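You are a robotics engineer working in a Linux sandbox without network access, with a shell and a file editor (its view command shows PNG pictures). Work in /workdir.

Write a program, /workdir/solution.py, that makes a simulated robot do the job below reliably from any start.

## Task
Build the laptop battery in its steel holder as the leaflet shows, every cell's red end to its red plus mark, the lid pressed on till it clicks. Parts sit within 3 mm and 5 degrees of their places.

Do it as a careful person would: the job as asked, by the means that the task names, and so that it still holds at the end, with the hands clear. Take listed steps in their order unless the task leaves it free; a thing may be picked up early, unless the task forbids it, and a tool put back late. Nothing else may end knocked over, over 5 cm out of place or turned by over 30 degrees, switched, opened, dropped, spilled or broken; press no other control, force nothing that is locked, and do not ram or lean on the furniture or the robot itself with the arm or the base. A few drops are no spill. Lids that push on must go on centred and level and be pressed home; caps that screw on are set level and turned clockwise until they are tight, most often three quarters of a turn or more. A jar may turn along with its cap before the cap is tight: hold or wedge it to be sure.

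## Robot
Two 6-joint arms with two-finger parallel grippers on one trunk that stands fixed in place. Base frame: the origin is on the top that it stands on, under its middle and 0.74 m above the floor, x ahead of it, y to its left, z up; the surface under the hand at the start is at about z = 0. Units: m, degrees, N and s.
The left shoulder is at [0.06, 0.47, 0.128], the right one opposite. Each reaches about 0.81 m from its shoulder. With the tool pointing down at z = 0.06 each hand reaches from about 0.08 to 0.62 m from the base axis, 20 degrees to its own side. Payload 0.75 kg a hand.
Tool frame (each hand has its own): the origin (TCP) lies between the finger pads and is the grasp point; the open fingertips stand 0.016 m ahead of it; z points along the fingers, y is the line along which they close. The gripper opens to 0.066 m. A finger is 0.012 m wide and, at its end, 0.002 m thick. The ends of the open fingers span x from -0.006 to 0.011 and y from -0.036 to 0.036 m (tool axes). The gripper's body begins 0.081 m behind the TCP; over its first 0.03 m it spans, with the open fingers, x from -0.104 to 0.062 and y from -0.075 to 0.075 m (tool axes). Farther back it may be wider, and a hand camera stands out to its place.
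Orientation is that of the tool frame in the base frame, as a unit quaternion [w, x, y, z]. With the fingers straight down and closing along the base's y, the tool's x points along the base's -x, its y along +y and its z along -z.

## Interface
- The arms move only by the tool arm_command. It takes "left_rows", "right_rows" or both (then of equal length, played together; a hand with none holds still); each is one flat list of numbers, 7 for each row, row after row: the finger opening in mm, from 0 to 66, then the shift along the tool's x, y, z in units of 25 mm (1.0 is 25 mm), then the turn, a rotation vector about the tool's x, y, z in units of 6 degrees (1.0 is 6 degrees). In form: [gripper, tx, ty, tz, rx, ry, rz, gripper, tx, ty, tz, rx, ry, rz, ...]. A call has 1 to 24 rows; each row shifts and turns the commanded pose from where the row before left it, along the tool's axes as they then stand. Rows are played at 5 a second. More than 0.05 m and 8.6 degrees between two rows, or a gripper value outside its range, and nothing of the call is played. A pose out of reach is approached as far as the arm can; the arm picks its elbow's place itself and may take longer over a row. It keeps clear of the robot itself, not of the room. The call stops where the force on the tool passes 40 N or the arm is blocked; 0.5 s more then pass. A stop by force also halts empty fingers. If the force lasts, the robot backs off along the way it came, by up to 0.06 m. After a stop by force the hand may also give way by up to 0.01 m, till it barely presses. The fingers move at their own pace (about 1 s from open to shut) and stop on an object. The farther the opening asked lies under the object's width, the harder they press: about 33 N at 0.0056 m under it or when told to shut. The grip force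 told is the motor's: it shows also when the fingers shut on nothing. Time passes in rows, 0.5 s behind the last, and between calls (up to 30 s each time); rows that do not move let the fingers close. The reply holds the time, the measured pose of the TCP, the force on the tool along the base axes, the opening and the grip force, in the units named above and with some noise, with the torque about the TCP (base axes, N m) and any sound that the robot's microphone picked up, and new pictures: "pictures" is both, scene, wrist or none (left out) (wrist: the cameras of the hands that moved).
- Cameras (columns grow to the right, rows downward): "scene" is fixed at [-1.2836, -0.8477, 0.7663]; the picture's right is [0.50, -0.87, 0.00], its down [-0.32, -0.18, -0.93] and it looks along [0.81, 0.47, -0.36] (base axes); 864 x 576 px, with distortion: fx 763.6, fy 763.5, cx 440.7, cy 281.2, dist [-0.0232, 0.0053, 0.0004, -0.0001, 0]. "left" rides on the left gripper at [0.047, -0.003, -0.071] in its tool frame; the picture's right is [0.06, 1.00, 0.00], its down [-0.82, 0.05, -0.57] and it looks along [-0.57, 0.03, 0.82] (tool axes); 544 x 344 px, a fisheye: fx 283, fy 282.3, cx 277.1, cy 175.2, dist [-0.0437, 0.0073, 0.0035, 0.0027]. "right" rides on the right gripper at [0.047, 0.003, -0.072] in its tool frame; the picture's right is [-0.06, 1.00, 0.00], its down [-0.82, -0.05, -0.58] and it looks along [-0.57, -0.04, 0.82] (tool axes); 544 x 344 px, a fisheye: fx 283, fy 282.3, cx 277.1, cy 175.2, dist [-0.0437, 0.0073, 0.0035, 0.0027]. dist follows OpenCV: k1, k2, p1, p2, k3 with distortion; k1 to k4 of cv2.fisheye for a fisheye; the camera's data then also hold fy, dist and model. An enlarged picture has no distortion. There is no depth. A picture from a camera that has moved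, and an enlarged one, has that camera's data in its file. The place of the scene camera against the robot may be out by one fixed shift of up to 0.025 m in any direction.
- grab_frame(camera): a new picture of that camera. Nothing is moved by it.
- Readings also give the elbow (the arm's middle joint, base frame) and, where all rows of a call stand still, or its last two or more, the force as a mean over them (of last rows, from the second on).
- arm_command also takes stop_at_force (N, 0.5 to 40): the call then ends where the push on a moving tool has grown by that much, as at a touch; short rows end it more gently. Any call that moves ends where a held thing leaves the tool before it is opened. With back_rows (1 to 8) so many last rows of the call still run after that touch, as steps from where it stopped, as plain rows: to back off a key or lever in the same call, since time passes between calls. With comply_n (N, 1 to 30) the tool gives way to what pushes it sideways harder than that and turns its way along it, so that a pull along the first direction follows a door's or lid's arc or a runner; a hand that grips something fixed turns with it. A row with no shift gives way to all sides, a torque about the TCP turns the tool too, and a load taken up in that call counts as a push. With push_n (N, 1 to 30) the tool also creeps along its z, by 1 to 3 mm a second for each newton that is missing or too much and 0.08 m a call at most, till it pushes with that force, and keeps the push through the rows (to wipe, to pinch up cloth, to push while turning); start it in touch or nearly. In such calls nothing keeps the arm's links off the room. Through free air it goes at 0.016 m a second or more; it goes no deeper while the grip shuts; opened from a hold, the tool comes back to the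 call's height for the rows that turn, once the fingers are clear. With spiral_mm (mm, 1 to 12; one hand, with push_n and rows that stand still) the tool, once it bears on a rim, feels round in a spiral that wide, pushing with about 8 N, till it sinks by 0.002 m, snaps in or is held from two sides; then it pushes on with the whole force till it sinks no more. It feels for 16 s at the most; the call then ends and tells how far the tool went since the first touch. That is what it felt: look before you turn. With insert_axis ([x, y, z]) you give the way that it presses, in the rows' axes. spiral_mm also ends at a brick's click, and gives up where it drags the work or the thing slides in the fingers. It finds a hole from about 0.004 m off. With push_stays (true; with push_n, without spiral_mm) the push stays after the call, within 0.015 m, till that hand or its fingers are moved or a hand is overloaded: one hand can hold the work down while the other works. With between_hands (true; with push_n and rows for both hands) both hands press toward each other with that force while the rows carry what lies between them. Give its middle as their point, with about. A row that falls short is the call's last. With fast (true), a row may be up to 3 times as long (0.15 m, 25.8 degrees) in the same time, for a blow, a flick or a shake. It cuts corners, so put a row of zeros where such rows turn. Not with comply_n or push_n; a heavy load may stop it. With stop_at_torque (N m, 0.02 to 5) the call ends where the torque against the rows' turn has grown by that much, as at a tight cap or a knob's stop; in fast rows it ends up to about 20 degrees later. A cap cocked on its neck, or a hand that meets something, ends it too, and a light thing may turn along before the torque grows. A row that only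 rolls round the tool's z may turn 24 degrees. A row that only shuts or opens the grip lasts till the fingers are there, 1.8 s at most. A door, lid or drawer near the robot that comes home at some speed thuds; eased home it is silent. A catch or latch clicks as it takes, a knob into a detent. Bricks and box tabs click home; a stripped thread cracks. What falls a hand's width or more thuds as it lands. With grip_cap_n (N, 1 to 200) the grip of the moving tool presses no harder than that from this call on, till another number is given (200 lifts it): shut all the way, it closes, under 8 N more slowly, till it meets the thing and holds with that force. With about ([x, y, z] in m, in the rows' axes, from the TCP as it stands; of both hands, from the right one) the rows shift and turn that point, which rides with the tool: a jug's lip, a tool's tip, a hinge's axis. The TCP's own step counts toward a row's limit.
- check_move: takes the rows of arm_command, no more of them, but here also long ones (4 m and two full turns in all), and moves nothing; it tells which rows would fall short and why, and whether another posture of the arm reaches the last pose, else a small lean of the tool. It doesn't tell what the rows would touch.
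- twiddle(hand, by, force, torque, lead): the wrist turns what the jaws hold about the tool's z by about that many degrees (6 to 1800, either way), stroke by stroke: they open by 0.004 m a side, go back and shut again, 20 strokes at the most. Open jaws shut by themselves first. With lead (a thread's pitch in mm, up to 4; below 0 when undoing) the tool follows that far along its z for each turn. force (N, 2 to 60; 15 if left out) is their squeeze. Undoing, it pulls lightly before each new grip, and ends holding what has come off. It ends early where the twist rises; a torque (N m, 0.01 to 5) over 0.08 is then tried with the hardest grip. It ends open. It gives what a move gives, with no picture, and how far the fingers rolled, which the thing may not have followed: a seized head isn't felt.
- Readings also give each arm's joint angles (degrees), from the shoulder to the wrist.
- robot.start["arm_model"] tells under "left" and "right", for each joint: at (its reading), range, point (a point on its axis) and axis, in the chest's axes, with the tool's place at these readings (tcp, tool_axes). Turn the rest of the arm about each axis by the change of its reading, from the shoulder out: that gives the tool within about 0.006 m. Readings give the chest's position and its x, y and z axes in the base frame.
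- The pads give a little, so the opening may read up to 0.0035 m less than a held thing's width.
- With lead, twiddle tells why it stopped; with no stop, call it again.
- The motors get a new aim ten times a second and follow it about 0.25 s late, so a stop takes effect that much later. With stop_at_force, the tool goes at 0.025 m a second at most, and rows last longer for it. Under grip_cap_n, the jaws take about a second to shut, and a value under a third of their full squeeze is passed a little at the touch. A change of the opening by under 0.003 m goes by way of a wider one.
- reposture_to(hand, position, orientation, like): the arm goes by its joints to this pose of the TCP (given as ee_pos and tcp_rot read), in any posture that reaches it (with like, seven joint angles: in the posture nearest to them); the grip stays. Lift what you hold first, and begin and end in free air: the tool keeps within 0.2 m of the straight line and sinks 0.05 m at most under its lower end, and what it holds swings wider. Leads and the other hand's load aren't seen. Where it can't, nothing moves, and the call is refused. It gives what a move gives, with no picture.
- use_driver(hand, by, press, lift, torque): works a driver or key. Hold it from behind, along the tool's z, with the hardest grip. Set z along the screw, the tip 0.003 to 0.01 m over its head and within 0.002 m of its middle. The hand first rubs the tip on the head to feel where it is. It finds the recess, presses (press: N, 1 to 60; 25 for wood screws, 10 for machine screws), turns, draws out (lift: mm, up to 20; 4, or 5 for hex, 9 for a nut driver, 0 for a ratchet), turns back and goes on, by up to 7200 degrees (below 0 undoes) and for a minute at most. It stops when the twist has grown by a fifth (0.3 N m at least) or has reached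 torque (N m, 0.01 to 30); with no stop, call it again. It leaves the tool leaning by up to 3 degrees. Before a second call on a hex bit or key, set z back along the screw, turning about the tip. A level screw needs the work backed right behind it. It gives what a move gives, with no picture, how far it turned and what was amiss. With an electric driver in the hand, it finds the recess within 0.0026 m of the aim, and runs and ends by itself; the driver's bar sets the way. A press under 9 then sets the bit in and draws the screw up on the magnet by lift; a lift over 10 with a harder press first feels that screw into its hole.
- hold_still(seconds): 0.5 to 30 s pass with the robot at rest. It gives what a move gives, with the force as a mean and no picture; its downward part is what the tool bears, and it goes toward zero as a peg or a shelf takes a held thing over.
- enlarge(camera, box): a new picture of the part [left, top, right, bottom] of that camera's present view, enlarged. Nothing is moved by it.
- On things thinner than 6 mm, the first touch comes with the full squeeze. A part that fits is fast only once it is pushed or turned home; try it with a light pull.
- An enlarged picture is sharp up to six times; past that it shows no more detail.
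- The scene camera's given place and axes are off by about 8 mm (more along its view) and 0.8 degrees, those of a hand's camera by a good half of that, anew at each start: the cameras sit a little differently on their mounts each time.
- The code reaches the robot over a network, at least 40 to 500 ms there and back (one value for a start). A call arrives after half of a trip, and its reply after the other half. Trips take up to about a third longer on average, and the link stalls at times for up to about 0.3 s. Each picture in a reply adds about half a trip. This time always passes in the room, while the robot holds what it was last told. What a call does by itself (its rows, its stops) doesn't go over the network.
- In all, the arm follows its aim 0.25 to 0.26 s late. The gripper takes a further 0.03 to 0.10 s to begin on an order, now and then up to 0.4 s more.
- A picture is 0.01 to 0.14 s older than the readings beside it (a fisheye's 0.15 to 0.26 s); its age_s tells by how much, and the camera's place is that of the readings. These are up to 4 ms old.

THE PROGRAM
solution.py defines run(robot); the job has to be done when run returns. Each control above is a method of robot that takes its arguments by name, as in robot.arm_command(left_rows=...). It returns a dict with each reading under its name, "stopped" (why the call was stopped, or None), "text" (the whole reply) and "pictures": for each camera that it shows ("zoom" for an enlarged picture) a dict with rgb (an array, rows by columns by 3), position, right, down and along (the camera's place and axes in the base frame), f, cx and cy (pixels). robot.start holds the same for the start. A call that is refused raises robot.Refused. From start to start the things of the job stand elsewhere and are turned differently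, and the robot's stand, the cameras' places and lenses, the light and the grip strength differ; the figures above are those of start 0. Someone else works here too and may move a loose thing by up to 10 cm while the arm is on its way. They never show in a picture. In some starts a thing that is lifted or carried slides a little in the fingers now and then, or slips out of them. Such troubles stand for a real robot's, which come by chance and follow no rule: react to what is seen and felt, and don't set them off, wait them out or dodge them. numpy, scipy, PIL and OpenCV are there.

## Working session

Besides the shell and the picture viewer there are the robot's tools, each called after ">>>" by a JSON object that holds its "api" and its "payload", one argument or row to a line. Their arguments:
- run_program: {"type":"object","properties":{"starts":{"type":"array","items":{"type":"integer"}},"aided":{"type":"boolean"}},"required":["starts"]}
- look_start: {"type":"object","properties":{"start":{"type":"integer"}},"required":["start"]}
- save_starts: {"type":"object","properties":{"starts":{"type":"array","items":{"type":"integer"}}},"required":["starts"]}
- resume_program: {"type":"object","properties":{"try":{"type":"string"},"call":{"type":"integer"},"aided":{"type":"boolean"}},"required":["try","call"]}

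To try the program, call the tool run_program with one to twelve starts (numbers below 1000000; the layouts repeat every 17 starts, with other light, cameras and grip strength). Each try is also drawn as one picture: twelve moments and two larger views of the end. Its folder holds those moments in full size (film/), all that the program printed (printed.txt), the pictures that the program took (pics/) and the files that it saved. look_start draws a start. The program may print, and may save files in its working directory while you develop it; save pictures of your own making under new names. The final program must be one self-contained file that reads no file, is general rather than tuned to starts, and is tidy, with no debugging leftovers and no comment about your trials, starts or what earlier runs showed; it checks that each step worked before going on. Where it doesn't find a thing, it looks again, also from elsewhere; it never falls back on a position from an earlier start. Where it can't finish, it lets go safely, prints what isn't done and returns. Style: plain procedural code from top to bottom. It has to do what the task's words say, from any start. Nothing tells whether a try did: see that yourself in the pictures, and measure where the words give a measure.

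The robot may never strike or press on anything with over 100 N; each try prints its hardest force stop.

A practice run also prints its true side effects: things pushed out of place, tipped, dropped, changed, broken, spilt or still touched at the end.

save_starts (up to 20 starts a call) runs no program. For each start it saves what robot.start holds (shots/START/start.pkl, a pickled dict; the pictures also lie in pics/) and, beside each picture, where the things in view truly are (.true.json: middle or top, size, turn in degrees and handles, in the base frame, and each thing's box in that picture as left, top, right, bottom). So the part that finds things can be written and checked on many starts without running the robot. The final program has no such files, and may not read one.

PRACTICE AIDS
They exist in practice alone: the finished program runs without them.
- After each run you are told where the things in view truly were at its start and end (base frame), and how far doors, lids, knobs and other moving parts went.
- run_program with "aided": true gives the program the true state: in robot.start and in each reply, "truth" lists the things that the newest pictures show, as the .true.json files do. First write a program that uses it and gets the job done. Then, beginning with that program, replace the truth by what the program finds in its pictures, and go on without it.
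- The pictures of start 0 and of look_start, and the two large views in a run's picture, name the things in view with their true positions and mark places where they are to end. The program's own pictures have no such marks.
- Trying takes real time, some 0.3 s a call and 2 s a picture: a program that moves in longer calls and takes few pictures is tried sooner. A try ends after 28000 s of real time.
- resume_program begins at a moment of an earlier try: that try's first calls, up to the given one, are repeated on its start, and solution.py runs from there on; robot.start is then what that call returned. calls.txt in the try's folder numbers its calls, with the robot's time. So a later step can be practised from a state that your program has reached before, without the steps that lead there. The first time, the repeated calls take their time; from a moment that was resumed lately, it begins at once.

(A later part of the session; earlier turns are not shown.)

```bash
cd /workdir/src; cat e_task.py
```

```text
# ---------------------------------------------------------------- taking a part

# For each kind: the hand's pose on it; the width held; the openings to take it and to let it go; the height over its
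# seat at which it enters; the push that shows that it has landed; the width of the enlargements; how far behind the
# seat the hand stands to look at it; how it may move in the fingers and lie in its seat (a doubt and a search for each).
GRIPS = {"shell": {"hand": pose(z=3), "width": 55.3, "open": 66, "free": 66, "mouth": 8, "force": 6.5, "zoom": 0, "backs": (67, 20),
                   "slip": ((3, 0.2, 1.5, 1, 4, 1), (8, 0, 0, 0, 8, 0)), "play": ((2, 2, 2, 3, 2, 1), (3, 3, 4, 0, 0, 0))},
         "plate": {"hand": pose(z=10.5, yaw=90), "width": 3.6, "open": 16, "free": 30, "mouth": 10, "force": 3, "zoom": 190, "backs": (5, 30),
                   "slip": ((0.2, 3, 1, 2, 0.7, 0.7), (0, 9, 0, 0, 0, 0)), "play": ((1, 2, 2, 4, 4, 1), (3, 3, 4, 0, 0, 0))},
         "board": {"hand": pose(0, 2.4, 11.2), "width": 6.4, "open": 18, "free": 22, "mouth": 10, "force": 3.5, "zoom": 190, "backs": (45, 10),
                   "slip": ((3, 0.2, 1, 1, 0.05, 1), (8, 0, 0, 0, 0, 0)), "play": ((2, 1, 2, 4, 1, 1), (3, 2, 4, 0, 0, 0))},
         "cell": {"hand": pose(z=-4.5), "width": 18, "open": 25, "free": 21.5, "mouth": 0, "force": 6, "zoom": 190, "backs": (45, 10),
                  "slip": ((3, 0.2, 1.5, 0.01, 4, 1), (8, 0, 0, 0, 8, 0)), "play": ((0.02, 1, 4, 0.01, 8, 1), (0, 2, 7, 0, 12, 0))},
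         "lid": {"hand": pose(z=3.5), "width": 59, "open": 66, "free": 66, "mouth": 8, "force": 3, "zoom": 0, "backs": (67, 20),
                 "slip": ((3, 0.2, 1.5, 1, 4, 1), (8, 0, 0, 0, 8, 0)), "play": ((2, 2, 2, 3, 2, 1), (3, 3, 4, 0, 0, 0))},
         "fallen_plate": {"width": 17, "free": 48}, "fallen_board": {"width": 16, "free": 32}}


def facing(arm, frame):
    """No turn or a half turn, whichever makes a hand lined up with the frame look away from its shoulder."""
    return pose(yaw=180 * (frame[1, 0] * arm["sign"] > 0))


def usual_grip(arm, name):
    """The hand's pose on the part, turned so that it suits the arm at the holder."""
    holder = arm["things"]["holder"]
    return GRIPS[kind(name)]["hand"] @ (pose(yaw=180 * (holder[0, 1] < 0)) if kind(name) == "plate" else facing(arm, holder))


def choose_grip(arm, name):
    """The hand's pose on the part and the roll about the part's x that keeps the hand clear of the robot; None if none does."""
    grip, things = usual_grip(arm, name), arm["things"]
    by_shoulder = from_shoulder(arm, things[name]) < 200
    if kind(name) != "cell" and not by_shoulder:
        return grip, 0
    away = outward(arm, things[name][:3, 3]) if by_shoulder else unit(things[name][:3, 3] * (1, 1, 0))
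    for lean in (0, 7, 14, 20) if kind(name) == "cell" else (0,):
        roll = -lean * np.sign(away @ things[name][:3, 1])
        part, shallower = pose(*-6 * away) @ things[name] @ pose(roll=roll), pose(z=lean / 7) @ grip
        if in_reach(arm, route(arm, part @ pose(z=35) @ shallower) + [part @ shallower]):
            return shallower, roll
    return None


def draw_nearer(arm, name):
    """Draws a part, or the rack that it is in, a little away from the arm's foot."""
    things = arm["things"]
    if from_shoulder(arm, things[name]) > 200:
        raise RuntimeError(f"{name} is out of reach")
    middle, way = things[name][:3, 3], outward(arm, things[name][:3, 3])
    axis = things[name][:3, int(kind(name) == "cell")]
    spot = middle + 75 * axis * np.sign(axis @ way) + (0, 0, {"cell": -9, "lid": 14}.get(kind(name), 2))
    if name in RACKED and "rack" in things:
        spot = moved(things["rack"], (-68, 0, 5))
    drag(arm, spot, way, np.clip(172 - from_shoulder(arm, things[name]), 20, 32))


def roll_free(arm, name):
    """Rolls a cell that lies against something a little toward the open table."""
    things = arm["things"]
    middle, across = things[name][:3, 3], level(things[name])[:3, 1]
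    away = things["holder"][:3, 3] - middle
    for other in {"holder", "lid", "rack"} & set(things):
        if 0 < norm(gap_to(things, other, middle)) < 22:
            away = gap_to(things, other, middle)
    way = across * np.sign(across @ away)
    drag(arm, middle - 2 * way + (0, 0, 9), way, 18)


def holds(arm):
    return max(arm["width"] - 2.4, 0.25) < 1000 * reading(arm, "opening") < arm["width"] + 1.5


def shut_on(arm, name, grasp):
    """Shuts the fingers on the part, which has that pose in the hand's frame; tells whether they hold it."""
    set_opening(arm, 0, grip_cap_n=200)
    arm.update(held=name, grasp=grasp, width=GRIPS[kind(name)]["width"])
    return holds(arm)


def draw_out(arm):
    """Slides a long part out from under the arm's foot, just above the table."""
    hand = hand_pose(arm)
    for shift in range(0, 100, 5):
        shoulder = moved(inv(hand @ pose(shift)), arm["shoulder"])
        if norm(np.maximum(np.abs(shoulder[:2]) - (109, 30), 0)) > 125:
            break
    if shift:
        go(arm, hand @ pose(6, 0, 14, pitch=-3), hand @ pose(shift + 3, 0, 14, pitch=-3), stride=8)


def is_near(first, second, distance):
    return norm(first[:3, 3] - second[:3, 3]) < distance


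def pick(arm, name, grip, roll):
    spec, things = GRIPS[kind(name)], arm["things"]
    group = [other for other in RACKED if "rack" in things and other in things and is_near(things[other], things["rack"] @ RACKED[other], 10)]
    group = ["rack"] + group if name in group else [name]
    tilt = 0.4 if things[name][2, 2] > 0.9995 else 4
    tilts = (0.01 if kind(name) == "cell" else tilt, tilt)
    arm["opening"] = max(spec["open"], 45)
    travel(arm, things[name] @ pose(roll=roll) @ pose(z=55) @ grip)
    if measure(look(arm), things, group, (8, 8, 3, *tilts, 4), (15, 15, 0, 0, 0, 6), least=0.25) < (0.25 if "rack" in group else 0.4):
        raise RuntimeError(f"{name} is not where it was seen")
    go(arm, things[name] @ pose(roll=roll) @ pose(z=24) @ grip)
    view = look(arm, spec["zoom"] and 210, things[name][:3, 3])
    if measure(view, things, group, (2, 2, 2, *tilts, 1), (3, 3, 0, 0, 0, 0)) < 0.55:
        raise RuntimeError(f"{name} is not where it was seen")
    if name == "board":
        measure(view, things, [name], (2, 1, 0.5, 1, 0.1, 1), (5, 0, 0, 0, 0, 0))
    on_holder = is_near(things[name], seat_of(arm, name), 15)
    arm["opening"] = min(spec["open"], spec["free"]) if on_holder else spec["open"]
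    part = things[name] @ pose(roll=roll)
    height = glide(arm, part @ grip, part[:3, 2], force=4)
    ease(arm, 1.5)
    if kind(name) == "cell" and height + grip[2, 3] > 0.5 and not on_holder:
        rise(arm, 25)
        roll_free(arm, name)
        raise RuntimeError(f"the fingers do not get round {name}")
    if on_holder:
        set_opening(arm, 0, grip_cap_n=3)
    if not shut_on(arm, name, inv(grip) @ pose(z=-height)):
        raise RuntimeError(f"{name} was not gripped")
    if spec["width"] > 50:
        draw_out(arm)
    arm["homes"].setdefault(name, level(hand_pose(arm) @ arm["grasp"], part[2, 3]))
    rise(arm, 15)


def arm_for(arms, name):
    """The arm that holds the part or is nearest to it; if neither knows where it is, they look for it."""
    for arm in list(arms):
        if not any(name in other["things"] for other in arms):
            make_room(arms, arm)
            take_stock(arm)
    seeing = [arm for arm in arms if name in arm["things"]]
    if not seeing:
        raise RuntimeError(f"{name} was not found")
    make_room(arms, max(seeing, key=lambda arm: (arm["held"] == name, arm["things"][name][1, 3] * arm["sign"] + 150 * (arm is arms[0]))))
    return arms[0]


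def make_room(arms, arm):
    """Parks the other arm, and puts this one first in the list."""
    arms.sort(key=lambda other: other is not arm)
    park(arms[1])


# ---------------------------------------------------------------- building a part in

def off_seat(arm, name):
    return to_twist(inv(seat_of(arm, name)) @ arm["things"][name])


def over_seat(arm, height):
    """The hand's pose with the held part that high over its seat; in the front row the finger must land on the wall."""
    ahead = 1.0 if SEATS[arm["held"]][1, 3] == FRONT_ROW else 0.0
    return seat_of(arm, arm["held"]) @ pose(0, -ahead, height) @ inv(arm["grasp"])


def look_at_held(arm, zoom=True):
    """Corrects how the held part lies in the fingers, and gives the view."""
    name = arm["held"]
    view = look(arm, zoom and GRIPS[kind(name)]["zoom"], moved(hand_pose(arm), (-15, 0, -5)))
    held = {name: view["hand"] @ arm["grasp"]}
    shadow = [(inv(arm["eye"]), [box((-5, 40), (-20, 20), (12, 13), "hidden")])] * (kind(name) == "plate")
    measure(dict(view, others=view["others"] + shadow), held, [name], *GRIPS[kind(name)]["slip"], least=0.2)
    arm["things"][name], arm["grasp"] = held[name], inv(view["hand"]) @ held[name]
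    if not holds(arm):
        raise RuntimeError(f"{name} has slipped out of the fingers")
    return view


def bring(arm):
    """Carries the held part to its seat, and follows the holder if it has been moved.

    A wide part hides the holder, so the camera looks from beside it; that only tells whether it still stands there.
    """
    wide, followed = GRIPS[kind(arm["held"])]["width"] > 50, False
    for _ in range(3):
        holder, shell = arm["things"]["holder"], arm["shell"]
        beside = pose(70 if holder[0, 3] < 180 else -70, 75 * arm["sign"]) if wide else np.eye(4)
        travel(arm, beside @ over_seat(arm, 48))
        if see_holder(arm, look_at_held(arm, zoom=False), 14):
            if wide and not followed and is_near(holder, arm["things"]["holder"], 5):
                arm["things"]["holder"], arm["shell"] = holder, shell
            return
        arm["things"]["holder"], followed = find_holder(arm)[0], True
    raise RuntimeError("the holder is not where it was seen")


def set_lid_on(arm, slack):
    """Lets the lid go just over the rim if it is centred but for the slack; held any longer, it would jolt the parts inside."""
    goal, down = over_seat(arm, 0), np.array([0, 0, -1.0])
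    for _ in range(3):
        glide(arm, goal, mouth=11, force=3, beyond=-11.5)
        for _ in range(16):
            x, y, height, _, _, yaw = to_twist(inv(goal) @ hand_pose(arm))
            if height < 9.7 and max(abs(x), abs(y) + abs(yaw)) < slack:
                print("lid", "release", round(x, 1), round(y, 1), round(yaw, 2), round(height, 1))
                set_opening(arm, GRIPS["lid"]["free"])
                return True
            if height < 8:
                break
            inch(arm, goal, down, 0.6, slack=0.6)
        slide(arm, -down, 5, 0.55)
    return False


def lower(arm, slack):
    """Lowers the held part into its seat; tells whether it went in, but for the slack."""
    name = arm["held"]
    spec = GRIPS[kind(name)]
    go(arm, over_seat(arm, 34 if kind(name) == "cell" else 27), stride=10)
    view = look_at_held(arm)
    if spec["width"] < 50:
        see_holder(arm, view)
    if name == "lid":
        return set_lid_on(arm, slack / 5)
    height = glide(arm, over_seat(arm, 0), mouth=spec["mouth"], force=spec["force"], beyond=3)
    if kind(name) != "cell":
        return height < slack
    look_at_held(arm)
    off = off_seat(arm, name)
    print(name, "held", off.round(1))
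    return off[2] < 8 + slack and abs(off[4]) < 12


def open_fingers(arm):
    """Opens the fingers round the held part; if they wedge between walls, it first takes the part a little higher."""
    opening = GRIPS[kind(arm["held"])]["free"]
    ease(arm, 1.5)
    if arm["held"] == "board":  # the rear finger has to clear the shell's wall
        set_opening(arm, arm["width"] + 2.5)
        slide(arm, np.array([0, 0, 1.0]), 1.5, 0.55)
    for _ in range(3):
        set_opening(arm, opening, grip_cap_n=200)
        if 1000 * reading(arm, "opening") > opening - 1.3:
            return
        set_opening(arm, 0)
        slide(arm, np.array([0, 0, 1.0]), 2, 0.55)
    set_opening(arm, opening)


def let_go(arm):
    open_fingers(arm)
    arm["held"] = None
    rise(arm, 25)


def inspect(arm, name):
    """Looks slantwise at the part's seat; if the part is there, notes how it lies and gives the view."""
    things, spec = arm["things"], GRIPS[kind(name)]
    arm["opening"] = 66
    for back in spec["backs"]:
        things[name] = seat_of(arm, name)
        go(arm, level(things[name] @ usual_grip(arm, name), 58) @ pose(-back))
        view = look(arm, spec["zoom"] and 220, things[name][:3, 3])
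        see_holder(arm, view, 3)
        things[name] = seat_of(arm, name)
        if measure(view, things, [name], *spec["play"]) > 0.45:
            return view
    del things[name]
    return None


def is_seated(arm, name):
    if name not in arm["things"]:
        raise RuntimeError(f"{name} is not in its seat")
    off, points = off_seat(arm, name), np.vstack([body["points"] for body in SHAPES[kind(name)]])
    raised = (moved(from_twist(off), points) - points)[:, 2].max()
    print(name, "seated", off.round(1), round(raised, 1))
    return raised < 3.3 and abs(off[4]) < {"cell": 2.5, "lid": 0.6}.get(kind(name), 90)


def put_back(arm):
    """Lays the held part down where it was first taken."""
    home = arm["homes"][arm["held"]] @ inv(arm["grasp"])
    travel(arm, pose(z=30) @ home)
    glide(arm, home, force=3)
    arm["things"].pop(arm["held"], None)
    let_go(arm)
```

```bash
cd /workdir/src; cat f_fallen.py g_job.py z_dev.py e16.py
```

```text
# ---------------------------------------------------------------- getting back a plate or the board that has fallen

# A fallen part's origin is at its middle, its x along it and its y toward its top edge. For each kind: its tint and
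# least score in a map; the rolls at which it may lie; its own frame in the fallen one; and the grips on it, each as the
# hand's x, the hand's yaw and the opening.
FALLEN = {"fallen_plate": {"tint": "pale", "least": 0.3, "rolls": (0, 45, -45), "own": pose(y=-8.5, roll=-90) @ pose(yaw=-90),
                           "grips": ((14, 0, 27), (-14, 0, 27), (0, 90, 48), (0, 0, 27))},
          "fallen_board": {"tint": "moss", "least": 0.02, "rolls": (0, 50, 90, 135, 180, 230, 310), "own": pose(y=-8, roll=-90) @ pose(yaw=180),
                           "grips": ((26, 0, 27), (-26, 0, 27), (47, 0, 27), (-47, 0, 27))}}


def ground(things, points):
    """The height of the table, or of the known things on it, at each point."""
    scene = [(pose(z=-1e5) @ place, SHAPES[kind(name)]) for name, place in things.items()]
    ways = unit(np.c_[points[:, :2], np.full(len(points), -1e5)])
    return np.maximum(1e5 + cast(scene, ways)[0] * ways[:, 2], 0)


def handy(arm, frame):
    """The frame or its half turn, whichever keeps the broad side of the hand from the mast and the shoulder."""
    return frame @ pose(yaw=180 * (frame[0, 0] < 2 * frame[1, 0] * arm["sign"]))


def examine(arm, name, spot):
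    """Looks closely for the fallen part, from both its sides; gives how plainly it shows, its pose and the views."""
    arm["opening"], views, tries = 66, [], []
    for side in (-22, 22):
        travel(arm, handy(arm, level(spot, 70)) @ pose(15, side))
        views.append(look(arm, 150 * (name == "fallen_plate"), spot[:3, 3]))
    for z, yaw, roll in corners((6, 20), (0, 180) if name == "fallen_board" else (0,), FALLEN[name]["rolls"]):
        model, start = [(pose(yaw=yaw, roll=roll), SHAPES[name])], level(spot, z)
        guess = scan(views[0], model, inv(views[0]["camera"]) @ start, (14, 12, 0, 0, 0, 6), 1.5)
        found = start @ from_twist(fit(views, model, lambda view, x: inv(view["camera"]) @ start @ from_twist(x), (12, 12, 6, 15, 10, 8),
                                       guess, (6, 4, 3, 2)))
        tries.append((np.mean([shown(view, model, inv(view["camera"]) @ found) for view in views]), found @ model[0][0]))
    return *max(tries, key=lambda found: found[0]), views


def is_reversed(views, plate):
    """Whether the plate's steel strip, which lies nearer to its top edge, is on the other side than the pose has it."""
    points, unlike = moved(plate, corners(range(-13, 14), (-3.5, 0, 3.5), (1.8 * np.sign(plate[2, 2]),))), np.zeros(3)
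    for view in views:
        picture = view["pictures"][-1]
        colours = np.log(sample(picture["rgb"], project(picture, moved(inv(view["camera"]), points)).reshape(-1, 3, 2)) + 8)
        change = gaussian_filter1d(colours - colours[:, 1:2], 2, axis=0)
        unlike += np.hypot(change.mean(2) / 3, change[..., 2] - change[..., 0]).mean(0)
    print("strip", unlike)
    return unlike[0] < unlike[2]


def find_fallen(arms, name):
    """The pose of the fallen part for the first arm of the list, which is the one that found it; None if neither does."""
    for arm in list(arms):
        make_room(arms, arm)
        view_holder(arm, 0)
        views = take_stock(arm)
        # The bright parts of these things would pass for a plate.
        bright = [other for other in ("holder", "shell", "lid") if other in arm["things"] and name == "fallen_plate"]
        for view in views:
            view["others"] += [(inv(view["camera"]) @ arm["things"][other], SHAPES[other]) for other in bright]
        for score, spot in match(views, SHAPES[name], 10, (FALLEN[name]["tint"],), (102, 130 * arm["sign"]), (153, 250), 3):
            if score > FALLEN[name]["least"] and norm(spot[:2, 3]) > 85 and from_shoulder(arm, spot) > 150:
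                score, spot, close = examine(arm, name, spot)
                print(name, score, to_twist(level(spot, spot[2, 3])).round(), spot[2, :3])
                if score > 0.6:
                    return spot @ pose(yaw=180 * (name == "fallen_plate" and is_reversed(close, spot)))
    return None


def grab(arm, name, spot, others, misses):
    """Lifts the fallen part with the grip that the other things hinder least, or a worse one after misses, if it can."""
    grips = []
    for x, yaw, opening in FALLEN[name]["grips"]:
        hand = handy(arm, put_at(level(spot), moved(spot, (x, 0, 0))) @ pose(yaw=yaw))
        under = ground(others, moved(hand, corners((-5, 0, 5), np.outer((-1, 1), opening / 2 + np.array([-3, 0, 3])).ravel(), (0,))))
        grips.append((max(under.max() - hand[2, 3], 0) // 1.5, hand, opening))
    _, hand, arm["opening"] = sorted(grips, key=lambda grip: grip[0])[misses % len(grips)]
    travel(arm, pose(z=30) @ hand)
    glide(arm, hand, force=2.5, beyond=4.5)
    ease(arm, -1.5)
    grasp = inv(hand_pose(arm)) @ spot
    if not shut_on(arm, name, put_at(grasp, grasp[:3, 3] * (1, 0, 1))):
        arm["width"] = 1000 * reading(arm, "opening") + 0.9
        if arm["width"] < 12 and not (abs(spot[2, 1]) > 0.5 and 1.2 < arm["width"] < 4.5):
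            let_go(arm)
            return
    rise(arm, 20)


def lay_flat(arm, others):
    """Lays the held part down on the clearest place of the table, tilted so that it falls on a face."""
    spots = [np.array(spot) for spot in corners(range(5, 230, 10), np.arange(0, 230, 20) * arm["sign"], (0,)) if norm(spot) > 190]
    spot = max(spots, key=lambda spot: min(norm(gap_to(others, name, spot + (0, y, 0))) for name in others for y in (-45, 0, 45)))
    along, normal = arm["grasp"][:3, 0], arm["grasp"][:3, 2] * np.sign(arm["grasp"][2, 2])
    roll = np.clip(np.degrees(np.arcsin(np.cross(normal, (0, 0, 1)) @ along)), -30, 30)
    hand = pose(yaw=-90 * arm["sign"]) @ from_twist(np.r_[0, 0, 0, roll * along])
    arm["homes"][arm["held"]] = put_at(hand @ arm["grasp"], spot + (0, 0, 6 + abs(roll) / 3))
    put_back(arm)


def lean_in(arm, goal):
    """Leans the hand in over the holder, and gives the holder's pose as the arm sees it from there."""
    travel(arm, upright_at_hub(arm, goal))
    go(arm, goal)
    seen = {name: arm["things"][name] for name in ("holder", "shell")}
    measure(look(arm), seen, list(seen), (6, 6, 6, 1, 1, 1), (12, 12, 12, 0, 0, 0))
    return seen["holder"]


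def hand_over(arms, name):
    """Holds the fallen part out, for the other hand to take by its top edge; the board's top edge is told by its width."""
    giver, taker = arms
    for _ in range(2):
        make_room(arms, taker)
        view_holder(taker, 0)
        make_room(arms, giver)
        offer = pose(np.clip(taker["things"]["holder"][0, 3], 150, 190), 0, 180, -90 * giver["sign"], -49)
        holder = lean_in(giver, offer @ pose(yaw=-90 * np.sign(giver["grasp"][1, 1])))
        held = inv(holder) @ hand_pose(giver) @ giver["grasp"]
        part, given_at = held @ FALLEN[giver["held"]]["own"], inv(giver["grasp"])[0, 3]
        part = part @ pose(yaw=180 * (kind(name) == "plate" and part[0, 0] < 0))
        aside = -np.sign(given_at) * max(21 - abs(given_at), 0) * held[:3, 0]
        grip = pose(*aside @ part[:3, :3]) @ usual_grip(taker, name)
        arms.reverse()
        taker["opening"] = 22
        # Square to each other, the two hands would touch.
        aim = min((part @ grip @ pose(roll=roll) for roll in (-8, 8)), key=lambda hand: hand[2, 2])
        goal = lean_in(taker, taker["things"]["holder"] @ aim @ pose(z=35)) @ aim
        height = glide(taker, goal, goal[:3, 2], force=3)
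        ease(taker)
        with suppress(RuntimeError):  # the part may leave the giver's fingers by itself
            set_opening(taker, 0)
        if 1000 * reading(taker, "opening") > GRIPS[kind(name)]["width"] - 2.4:
            set_opening(giver, 26)
            giver["held"], taker["things"][name] = None, goal @ inv(grip)
            shut_on(taker, name, inv(grip) @ pose(z=-height))
            park(giver)
            return
        set_opening(taker, 22)
        giver["grasp"] = giver["grasp"] @ pose(yaw=180 * (name == "board"))
        park(taker)
    raise RuntimeError(f"{name} was not passed on")


def retrieve(arms, name):
    """Finds a plate or the board that has slipped out of the fingers; one that does not stand is brought upright into a hand."""
    fallen, misses = "fallen_" + kind(name), 0
    for _ in range(7):
        for arm in [arm for arm in arms if arm["held"]]:
            make_room(arms, arm)
            lay_flat(arm, arm["others"])
        spot = find_fallen(arms, fallen)
        arm = arms[0]
        for other in arms:
            other["things"] = {key: place for key, place in other["things"].items() if key not in (name, fallen)}
        if spot is None:
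            travel(arm, seat_of(arm, name) @ pose(z=48) @ usual_grip(arm, name))
            inspect(arm, name)
            return
        if name == "board" and spot[2, 1] > 0.75:
            arm["things"][name] = put_at(level(spot @ FALLEN[fallen]["own"]), moved(spot, (0, 5, 2.4))) @ pose(0, -2.4, -13)
            return
        arm["others"] = arm["things"]
        grab(arm, fallen, spot, arm["things"], misses)
        misses = 0 if arm["held"] else misses + 1
        if arm["held"] and arm["width"] == GRIPS[fallen]["width"] and abs(spot[2, 2]) > 0.95 and abs(arm["grasp"][0, 3]) > 10:
            hand_over(arms, name)
            return
    raise RuntimeError(f"{name} has fallen and could not be taken up")


# ---------------------------------------------------------------- setting parts upright and closing the lid

PLATES = ("plate 1", "plate 2")
LEAN = 0.8  # how far the top of an upright plate may seem to be from over its slot


def lean_of(arm, view, name):
    """How far the bright top of a plate is from over its slot, along the holder's x; zero if the view does not show it well."""
    picture, frame = view["pictures"][0], inv(view["camera"]) @ seat_of(arm, name)
    xs, width = np.arange(-8, 8, 0.1), 38
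    points = moved(frame, corners(xs, range(-16, 17), (16.45,)))
    pixels = project(picture, points)
    free = (in_picture(picture, pixels) & (cast(view["others"], unit(points))[1] == "")).reshape(len(xs), -1).all(0)
    if free.sum() < 6 or abs(inv(frame)[0, 3]) > 105:
        return 0.0
    whiteness = np.median(sample(picture["rgb"], pixels.reshape(len(xs), -1, 2)).min(2)[:, free], 1)
    rise = gaussian_filter1d(whiteness, 2, order=1)
    lean = xs[np.argmax(rise[:-width] - rise[width:]) + width // 2]
    print(name, "lean", lean)
    return lean


def straighten(arms, name):
    """Pushes a leaning plate upright with the edge of one finger, between the rows of cells; tells whether it had to."""
    arm = arms[0]
    turn = facing(arm, arm["things"]["holder"])
    for count in range(4):
        lean = lean_of(arm, view_holder(arm, SEATS[name][0, 3] + 20 * turn[0, 0], 220, SEATS[name][:3, 3]), name)
        if abs(lean) < LEAN:
            return count > 0
        side, seat = np.sign(lean), seat_of(arm, name)
        start = seat @ pose(17 * side, 34.5, 13.5) @ turn
        go(arm, pose(z=22) @ start)
        glide(arm, start, force=3)
        ease(arm)
        for _ in range(30):
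            gap = side * moved(inv(seat), hand_pose(arm)[:3, 3])[0] - 7.5
            if gap < 3.5:
                view = look(arm)
                if gap < -1.5 or see_holder(arm, view) and side * lean_of(arm, view, name) < 0.5:
                    break
            inch(arm, start, -side * seat[:3, 0], 1.5 if gap > 4.5 else 0.6)
        go(arm, seat @ pose(24 * side, 34.5, 17) @ turn, stride=4)
        rise(arm, 20)
    raise RuntimeError(f"{name} does not stay upright")


def board_lean(arm):
    """How many degrees the board leans to the rear, from where its connector is against the shell's wall."""
    view = view_holder(arm, 0, 100, (0, 22, 28))
    things = dict(arm["things"], board=seat_of(arm, "board") @ pose(y=0.8))
    if measure(view, things, ["board"], (2, 1, 0.01, 0.01, 0.01, 0.3), (3, 0, 0, 0, 0, 0)) < SHOWN:
        raise RuntimeError("the board is not in its slot")
    return ((inv(things["shell"]) @ things["board"])[1, 3] - 19.59) / 0.155


def right_board(arms):
    """Tips a leaning board toward the cells with one finger, which levers its foot to the back of the slot, and eases it back."""
    arm = arms[0]
    for count in range(8):
        lean = board_lean(arm)
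        print("board", "lean", lean)
        if lean < 1.2 + count / 4:
            return
        shell = arm["things"]["shell"]
        glide(arm, shell @ pose(0, -2.5, 16) @ facing(arm, shell), force=3)
        ease(arm, 3)
        slide(arm, -shell[:3, 1], 9 + moved(inv(arm["things"]["holder"]), hand_pose(arm)[:3, 3])[1])
        print("board", "pushed", moved(inv(arm["things"]["holder"]), hand_pose(arm)[:3, 3]).round(1))
        go(arm, pose(*16 * shell[:3, 1] + (0, 0, 2)) @ hand_pose(arm), stride=0.35)
        rise(arm, 20)
    raise RuntimeError("the board does not stay upright")


def set_upright(arms):
    """Sets the board and the plates upright, till one round finds nothing to do."""
    for _ in range(4):
        right_board(arms)
        if not any([straighten(arms, name) for name in PLATES]):
            return
    raise RuntimeError("the plates do not stay upright")


def press_lid(arms):
    """Presses on the lid with the shut fingers till it snaps; the push leans so that the soft arm does not drag it."""
    arm = arms[0]
    for x in (0, 45, -45):
        arm["opening"] = 0
        spot = seat_of(arm, "lid") @ pose(x, 0, 15) @ facing(arm, arm["things"]["holder"])
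        travel(arm, pose(z=25) @ spot)
        glide(arm, spot, force=2.5, beyond=4)
        way = unit((0, 0, -1) - 0.5 * outward(arm, spot[:3, 3]))
        snapped = any(press(arm, way, force) for force in (10, 19, 24, 30))
        for force in (8, 1):
            press(arm, way, force)
        slide(arm, -way, 3)
        rise(arm, 20)
        if snapped:
            inspect(arm, "lid")
            if not is_seated(arm, "lid"):
                raise RuntimeError("the lid does not sit level")
            return
    raise RuntimeError("the lid has not clicked")


# ---------------------------------------------------------------- the job

def shift_holder(arms):
    """Pushes the holder a little if it stands too near the mast, or too far aside for an arm; tells whether it had to."""
    first = arms[0]["things"]["holder"]
    turn = pose(yaw=180 * (first[0, 1] < 0))
    for count in range(8):
        holder = arms[0]["things"]["holder"] @ turn
        mast = inv(holder)[:3, 3]
        far = [arm["sign"] for arm in arms for name in SEATS if name in arm["things"] and name not in arm["built"]
               and from_shoulder(arm, seat_of(arms[0], name)) > 580]
        if np.hypot(max(abs(mast[0]) - PITCH, 0), mast[1]) < 114:
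            push = pose(105 if bearing((inv(first @ turn) @ holder)[:, 0]) < 0 else -105, -58, 0, 90)
        elif far:
            push = pose(135 * far[0], 0, 0, 90 + 90 * far[0])
        else:
            return count > 0
        if not is_near(first, holder, 40):
            break
        if arms[0]["held"]:
            put_back(arms[0])
        make_room(arms, max(arms, key=lambda arm: -arm["sign"] * push[0, 3]))
        view_holder(arms[0], 0)
        push = arms[0]["things"]["holder"] @ turn @ push
        drag(arms[0], push[:3, 3], push[:3, 0], 18 if far else 28)
        view_holder(arms[0], 0)
        print("pushed holder", to_twist(arms[0]["things"]["holder"]).round())
    raise RuntimeError("the holder stands out of reach")


def build_in(arms, name):
    """Fetches the part and sets it into its seat; gives the view that shows it there."""
    if name in RACKED and any(name in arm["homes"] for arm in arms) and not any(arm["held"] == name for arm in arms):
        retrieve(arms, name)
    for _ in range(6):
        shift_holder(arms)
        arm = arm_for(arms, name)
        if not arm["held"]:
            grip = choose_grip(arm, name)
            if not grip:
                draw_nearer(arm, name)
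                take_stock(arm)
                continue
            if GRIPS[kind(name)]["width"] > 50:
                view_holder(arm, -67 * facing(arm, arm["things"]["holder"])[0, 0])
            pick(arm, name, *grip)
            if name == "lid" and is_near(arm["things"][name], seat_of(arm, name), 60):
                put_back(arm)
                set_upright(arms)
                continue
        bring(arm)
        if shift_holder(arms):
            continue
        # A part that has slid down in the fingers lands early, so the slack grows from try to try.
        for slack in (2.4, 3, 3.6, 4.2, 4.8, 5.4):
            if lower(arm, slack):
                break
            ease(arm)
            rise(arm, 30)
        else:
            raise RuntimeError(f"{name} does not go in")
        let_go(arm)
        view = inspect(arm, name)
        if is_seated(arm, name):
            arm["built"].append(name)
            return view
    raise RuntimeError(f"{name} does not sit in its seat")


def back_off(arm):
    """After a trouble: opens fingers that have lost their part, lifts the hand and forgets the loose things."""
    if arm["held"] and not holds(arm):
        set_opening(arm, GRIPS[kind(arm["held"])]["free"])
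        arm["held"] = None
    if hand_pose(arm)[2, 3] < 50:
        rise(arm, 25)
    if not arm["held"]:
        arm["things"] = {name: place for name, place in arm["things"].items() if name in arm["built"] + ["holder"]}


def attempt(step, arms, *details):
    """Does a step of the job, and starts it again after a trouble."""
    for left in reversed(range(6)):
        try:
            return step(arms, *details)
        except (RuntimeError, arms[0]["robot"].Refused) as trouble:
            print("trouble", trouble)
            back_off(arms[0])
            if not left:
                raise


def get_ready(arms, arm):
    make_room(arms, arm)
    calibrate(arm)
    take_stock(arm)


def clear_away(arm):
    """Puts back what the hand still holds, and takes the hand out of the way."""
    if arm["held"]:
        put_back(arm)
    arm["opening"] = 66
    park(arm)


def run(robot):
    built = []
    arms = [new_arm(robot, side, built) for side in ("left", "right")]
    try:
        for arm in arms:
            go(arm, pose(220, 330 * arm["sign"], 210), pose(220, 330 * arm["sign"], 200, -90 * arm["sign"]))
        for arm in list(arms):
            attempt(get_ready, arms, arm)
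        for name in SEATS:
            if name == "lid":
                attempt(set_upright, arms)
            view = attempt(build_in, arms, name)
            for plate in [plate for plate in PLATES if plate in built and name != "lid" and abs(lean_of(arms[0], view, plate)) > LEAN]:
                attempt(straighten, arms, plate)
        attempt(press_lid, arms)
        print("The battery is built and its lid has clicked.")
    except (RuntimeError, robot.Refused) as trouble:
        print(f"Stopped, as {trouble}. Not done:", ", ".join([name for name in SEATS if name not in built] + ["pressing the lid on"]))
    for arm in arms:
        try:
            clear_away(arm)
        except (RuntimeError, robot.Refused) as trouble:
            print(f"The {arm['side']} hand is not clear: {trouble}")


# ---- development only ----
import pickle as _pickle, re as _re, time as _time, traceback as _tb
np.set_printoptions(precision=2,suppress=True,linewidth=200)
_D={'n':0}
def _say(*a):
    if 'txt' in _D: print(_D['n'],*a,file=_D['txt'],flush=True)
def _strip(x):
    if isinstance(x,dict): return {k:_strip(v) for k,v in x.items() if k not in('rgb','robot')}
    if isinstance(x,(list,tuple)): return type(x)(_strip(v) for v in x)
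    return x
def _put(x): _pickle.dump(_strip(x),_D['log']); _D['log'].flush()
class _Rec:
    def __init__(s,robot):
        s._r=robot; s.start=robot.start; s.Refused=robot.Refused; _put(('start',{},robot.start))
    def __getattr__(s,n):
        f=getattr(s._r,n)
        def call(**k):
            _D['n']+=1
            if _D['n']>_D.get('max',2200): raise ValueError('too long')
            try: r=f(**k)
            except s.Refused as e:
                _say('REFUSED',n,e); raise
            for c,p in r.get('pictures',{}).items(): p['file']='%03d_%s.png'%(_D['n'],c)
            x=[l for l in r['text'].split('\n') if not _re.match('left_|right_|chest|time_s|right joints allow|left joints allow|stops so far',l)]
            if x and n not in('enlarge','grab_frame','check_move'): _say('TEXT',r['stopped'],' | '.join(x)[:400])
            if 'truth' in r: _D['truth']=r['truth']
            _put((n,k,r)); return r
        return call
def _wrap(name,after,before=None):
    f=globals()[name]
    def g(*a,**k):
        b=before(*a,**k) if before else None; t=_time.process_time(); out=f(*a,**k); after(out,b,_time.process_time()-t,*a,**k); return out
    globals()[name]=g
def _m(out,b,t,view,things,names,doubt,*spans,riders=(),least=0):
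    _put(('measure',dict(n=_D['n'],view=view,things=b,names=list(names),doubt=doubt,spans=spans,riders=list(riders),after=dict(things)),out))
    _say('measure',names[0],len(names),'%.2f'%out,to_twist(inv(b[names[0]])@things[names[0]]).round(1),'%.1fs'%t)
def _note():
    if 'job' in _D: _put(('note',_D['job'],None))
def _state(about):
    T=_D.get('truth',[]); sh=[x for x in T if 'holder' in x['name']]; w=str(about).split()[0] if about else ''
    if not sh: return ''
    S=pose(*1000*np.array(sh[0]['centre']),sh[0]['yaw']); out=[]
    for x in T:
        p=moved(inv(S),1000*np.array(x['centre']))
        if w in x['name'] and about in SEATS and norm(p[:2]-SEATS[about][:2,3])<14: out.append('(%.0f,%.0f,z%.0f,t%d)'%(*(p[:2]-SEATS[about][:2,3]),1000*x['centre'][2],x['tilt']))
    return ' '.join(out)
def _near(name,p): return [((1000*np.array(x['centre'])).round().tolist(),x['yaw'],x['tilt']) for x in _D.get('truth',[]) if name[-5:] in x['name'] and norm(1000*np.array(x['centre'])-p[:3,3])<40]
def _all(tag): _say(tag,' '.join(n[:2]+_state(n) for n in SEATS))
_print=print
def print(*a,**k):
    if 'file' in k: _print(*a,**k)
    else: _say('PRINT',*[round(x,2) if isinstance(x,float) else x for x in a],'|',_state(a[0] if a and isinstance(a[0],str) else '')); _D.get('loud') and _print(*a)
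_run=run
def run(robot):
    _D['log']=open('log.pkl','wb'); _D['txt']=open('dev.txt','w')
    _wrap('measure',_m,lambda view,things,*a,**k:dict(things))
    _wrap('match',lambda out,b,t,views,shape,h,tints,*a:(_put(('match',dict(views=views,args=(h,tints)+a),out)),_say('match',tints,[(round(float(s),2),int(p[0,3]),int(p[1,3]),int(bearing(p[:,0]))) for s,p in out],'%.1fs'%t)))
    _wrap('calibrate',lambda out,b,t,arm:(_say('calibrate',arm['errors'],to_twist(arm['eye']@inv(b)),to_twist(arm['things']['holder']),'%.1fs'%t),_put(('arm',arm,None))),lambda arm:arm['eye'])
    _wrap('slide',lambda out,b,t,arm,way,*a:_say('slide',_D['n']-b[0],'steps',(hand_pose(arm)-b[1])[:3,3].round(1),reading(arm,'contact_force')),lambda arm,*a:(_D['n'],hand_pose(arm)))
    _wrap('new_arm',lambda out,*a:(_D.setdefault('job',[]).append(out),_put(('arm',out,None))))
    _wrap('drag',lambda *a:None,lambda arm,*a:_say('PRINT drag',*a))
    _wrap('press_lid',lambda *a:None,lambda *a:_all('before press'))
    _wrap('set_upright',lambda *a:_all('upright'))
    _wrap('glide',lambda out,b,t,arm,goal,*a,**k:(_put(('glide',dict(arm=arm,goal=goal,n0=b,n=_D['n']),out)),_say('glide',_D['n']-b,'steps h=%.1f'%out,to_twist(inv(goal)@hand_pose(arm)).round(1),reading(arm,'contact_force'))),lambda *a,**k:_D['n'])
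    _wrap('set_opening',lambda out,b,t,arm,*a,**k:_say('opening',a,1000*reading(arm,'opening'),reading(arm,'grip_force')))
    _wrap('pick',lambda *a,**k:None,lambda arm,name,g,roll:_say('== pick',name,arm['side'],'roll',roll,'d=%d'%from_shoulder(arm,arm['things'][name]),'t=',arm['reply']['time_s']))
    _wrap('examine',lambda out,b,t,arm,name,spot:(_put(('note',dict(examine=name,spot=spot,out=out,truth=_D.get('truth'),arm=arm,n=_D['n']),None)),_say('TRUE',_near(name,out[1]),'%.0fs'%t)))
    _wrap('hand_over',lambda *a:None,lambda *a:_say('PRINT hand_over'))
    _wrap('lay_flat',lambda *a:None,lambda *a:_say('PRINT lay_flat'))
    _wrap('lean_in',lambda out,b,t,arm,goal:_say('PRINT lean_in',arm['side'],reading(arm,'joint angles')[4:],to_twist(inv(arm['things']['holder'])@out).round(1),(arm['things']['holder']@inv(out)@hand_pose(arm)-hand_pose(arm))[:3,3].round(1)))
    _wrap('shut_on',lambda *a:None,lambda arm,*a:hand_pose(arm)[2,3]>100 and [look(x,200,hand_pose(x)[:3,3]) for x in _D['job']])
    for _n in ('choose_grip','pick','bring','park','lower','inspect','straighten','right_board','back_off','take_stock','press_lid','retrieve','hand_over','grab','lay_flat'): _wrap(_n,lambda *a,**k:_note(),lambda *a,**k:_note())
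    try: _run(_Rec(robot))
    except Exception: _say(_tb.format_exc()); _print('CRASH')
    _all('END')
_D['max']=2300
def _tr():
    T=_D['truth']; g=lambda w:[x for x in T if w in x['name']]
    return [x['tilt'] for x in g('plate')+g('board')],[(round(1000*x['centre'][2]),x['tilt']) for x in g('lid')]
def _drop(arm,name,rng):
    u=rng.random(); goals=route(arm,over_seat(arm,48))
    rows=rows_through(arm,goals); k=rng.integers(1,len(rows))
    play(arm,rows[:k])
    if name!='board': go(arm,pose(z=10)@hand_pose(arm)@pose(yaw=rng.normal()*20,roll=rng.choice([-25,25])))
    _say('PRINT induced drop',name,k,len(rows),hand_pose(arm)[:3,3]); set_opening(arm,24); arm['held']=None
    raise RuntimeError('induced')
_job_run=_run
def _run(robot):
    global bring, press_lid, build_in
    rng=np.random.default_rng(SEED+int(1e7*robot.start['left_ee_pos'][0])+int(robot.start['pictures']['left']['rgb'].sum())); u=rng.random()
    todo={rng.choice(['plate 1','plate 2','board'])} if u>.4 else set(); old=bring; oldp=press_lid; oldb=build_in
    def bring(arm):
        if arm['held'] in todo: todo.remove(arm['held']); _drop(arm,arm['held'],rng)
        old(arm)
    def build_in(arms,name):
        if u<.4 and not _D.get('moved'):
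            _D['moved']=1; turn=pose(yaw=180*(arms[0]['things']['holder'][0,1]<0)); cs=[a['sign'] for a in arms if 'cell 1' in a['things']][0]
            for i in range(10):
                h=arms[0]['things']['holder']@turn
                if (abs(inv(h)[1,3])<100 and i%2==0) if u<.27 else h[1,3]*cs<-42: break
                push=pose(105*(-1)**i,58,0,-90) if u<.27 else pose(-135*cs,0,0,90-90*cs)
                make_room(arms,max(arms,key=lambda arm:-arm['sign']*push[0,3])); view_holder(arms[0],0); push=arms[0]['things']['holder']@turn@push
                drag(arms[0],push[:3,3],push[:3,0],28); view_holder(arms[0],0); _say('PRINT induced push',to_twist(arms[0]['things']['holder']).round())
        return oldb(arms,name)
    def press_lid(arms):
        _say('TRIAL first',_tr())
        for i in range(6):
            if _D['n']>1750: break
            arm=arms[0]; arm['built'].remove('lid'); pick(arm,'lid',*choose_grip(arm,'lid')); old(arm)
            if max(_tr()[0])>2:
                make_room(arms,arms[1]); arms[0]['things'].pop('lid',None); (set_upright if max(_tr()[0][:2])>2 else right_board)(arms)
            b=_tr()[0]; n=_D['n']; attempt(oldb,arms,'lid'); _say('TRIAL',_D['n']-n,b,_tr())
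        oldp(arms)
    _job_run(robot)
```

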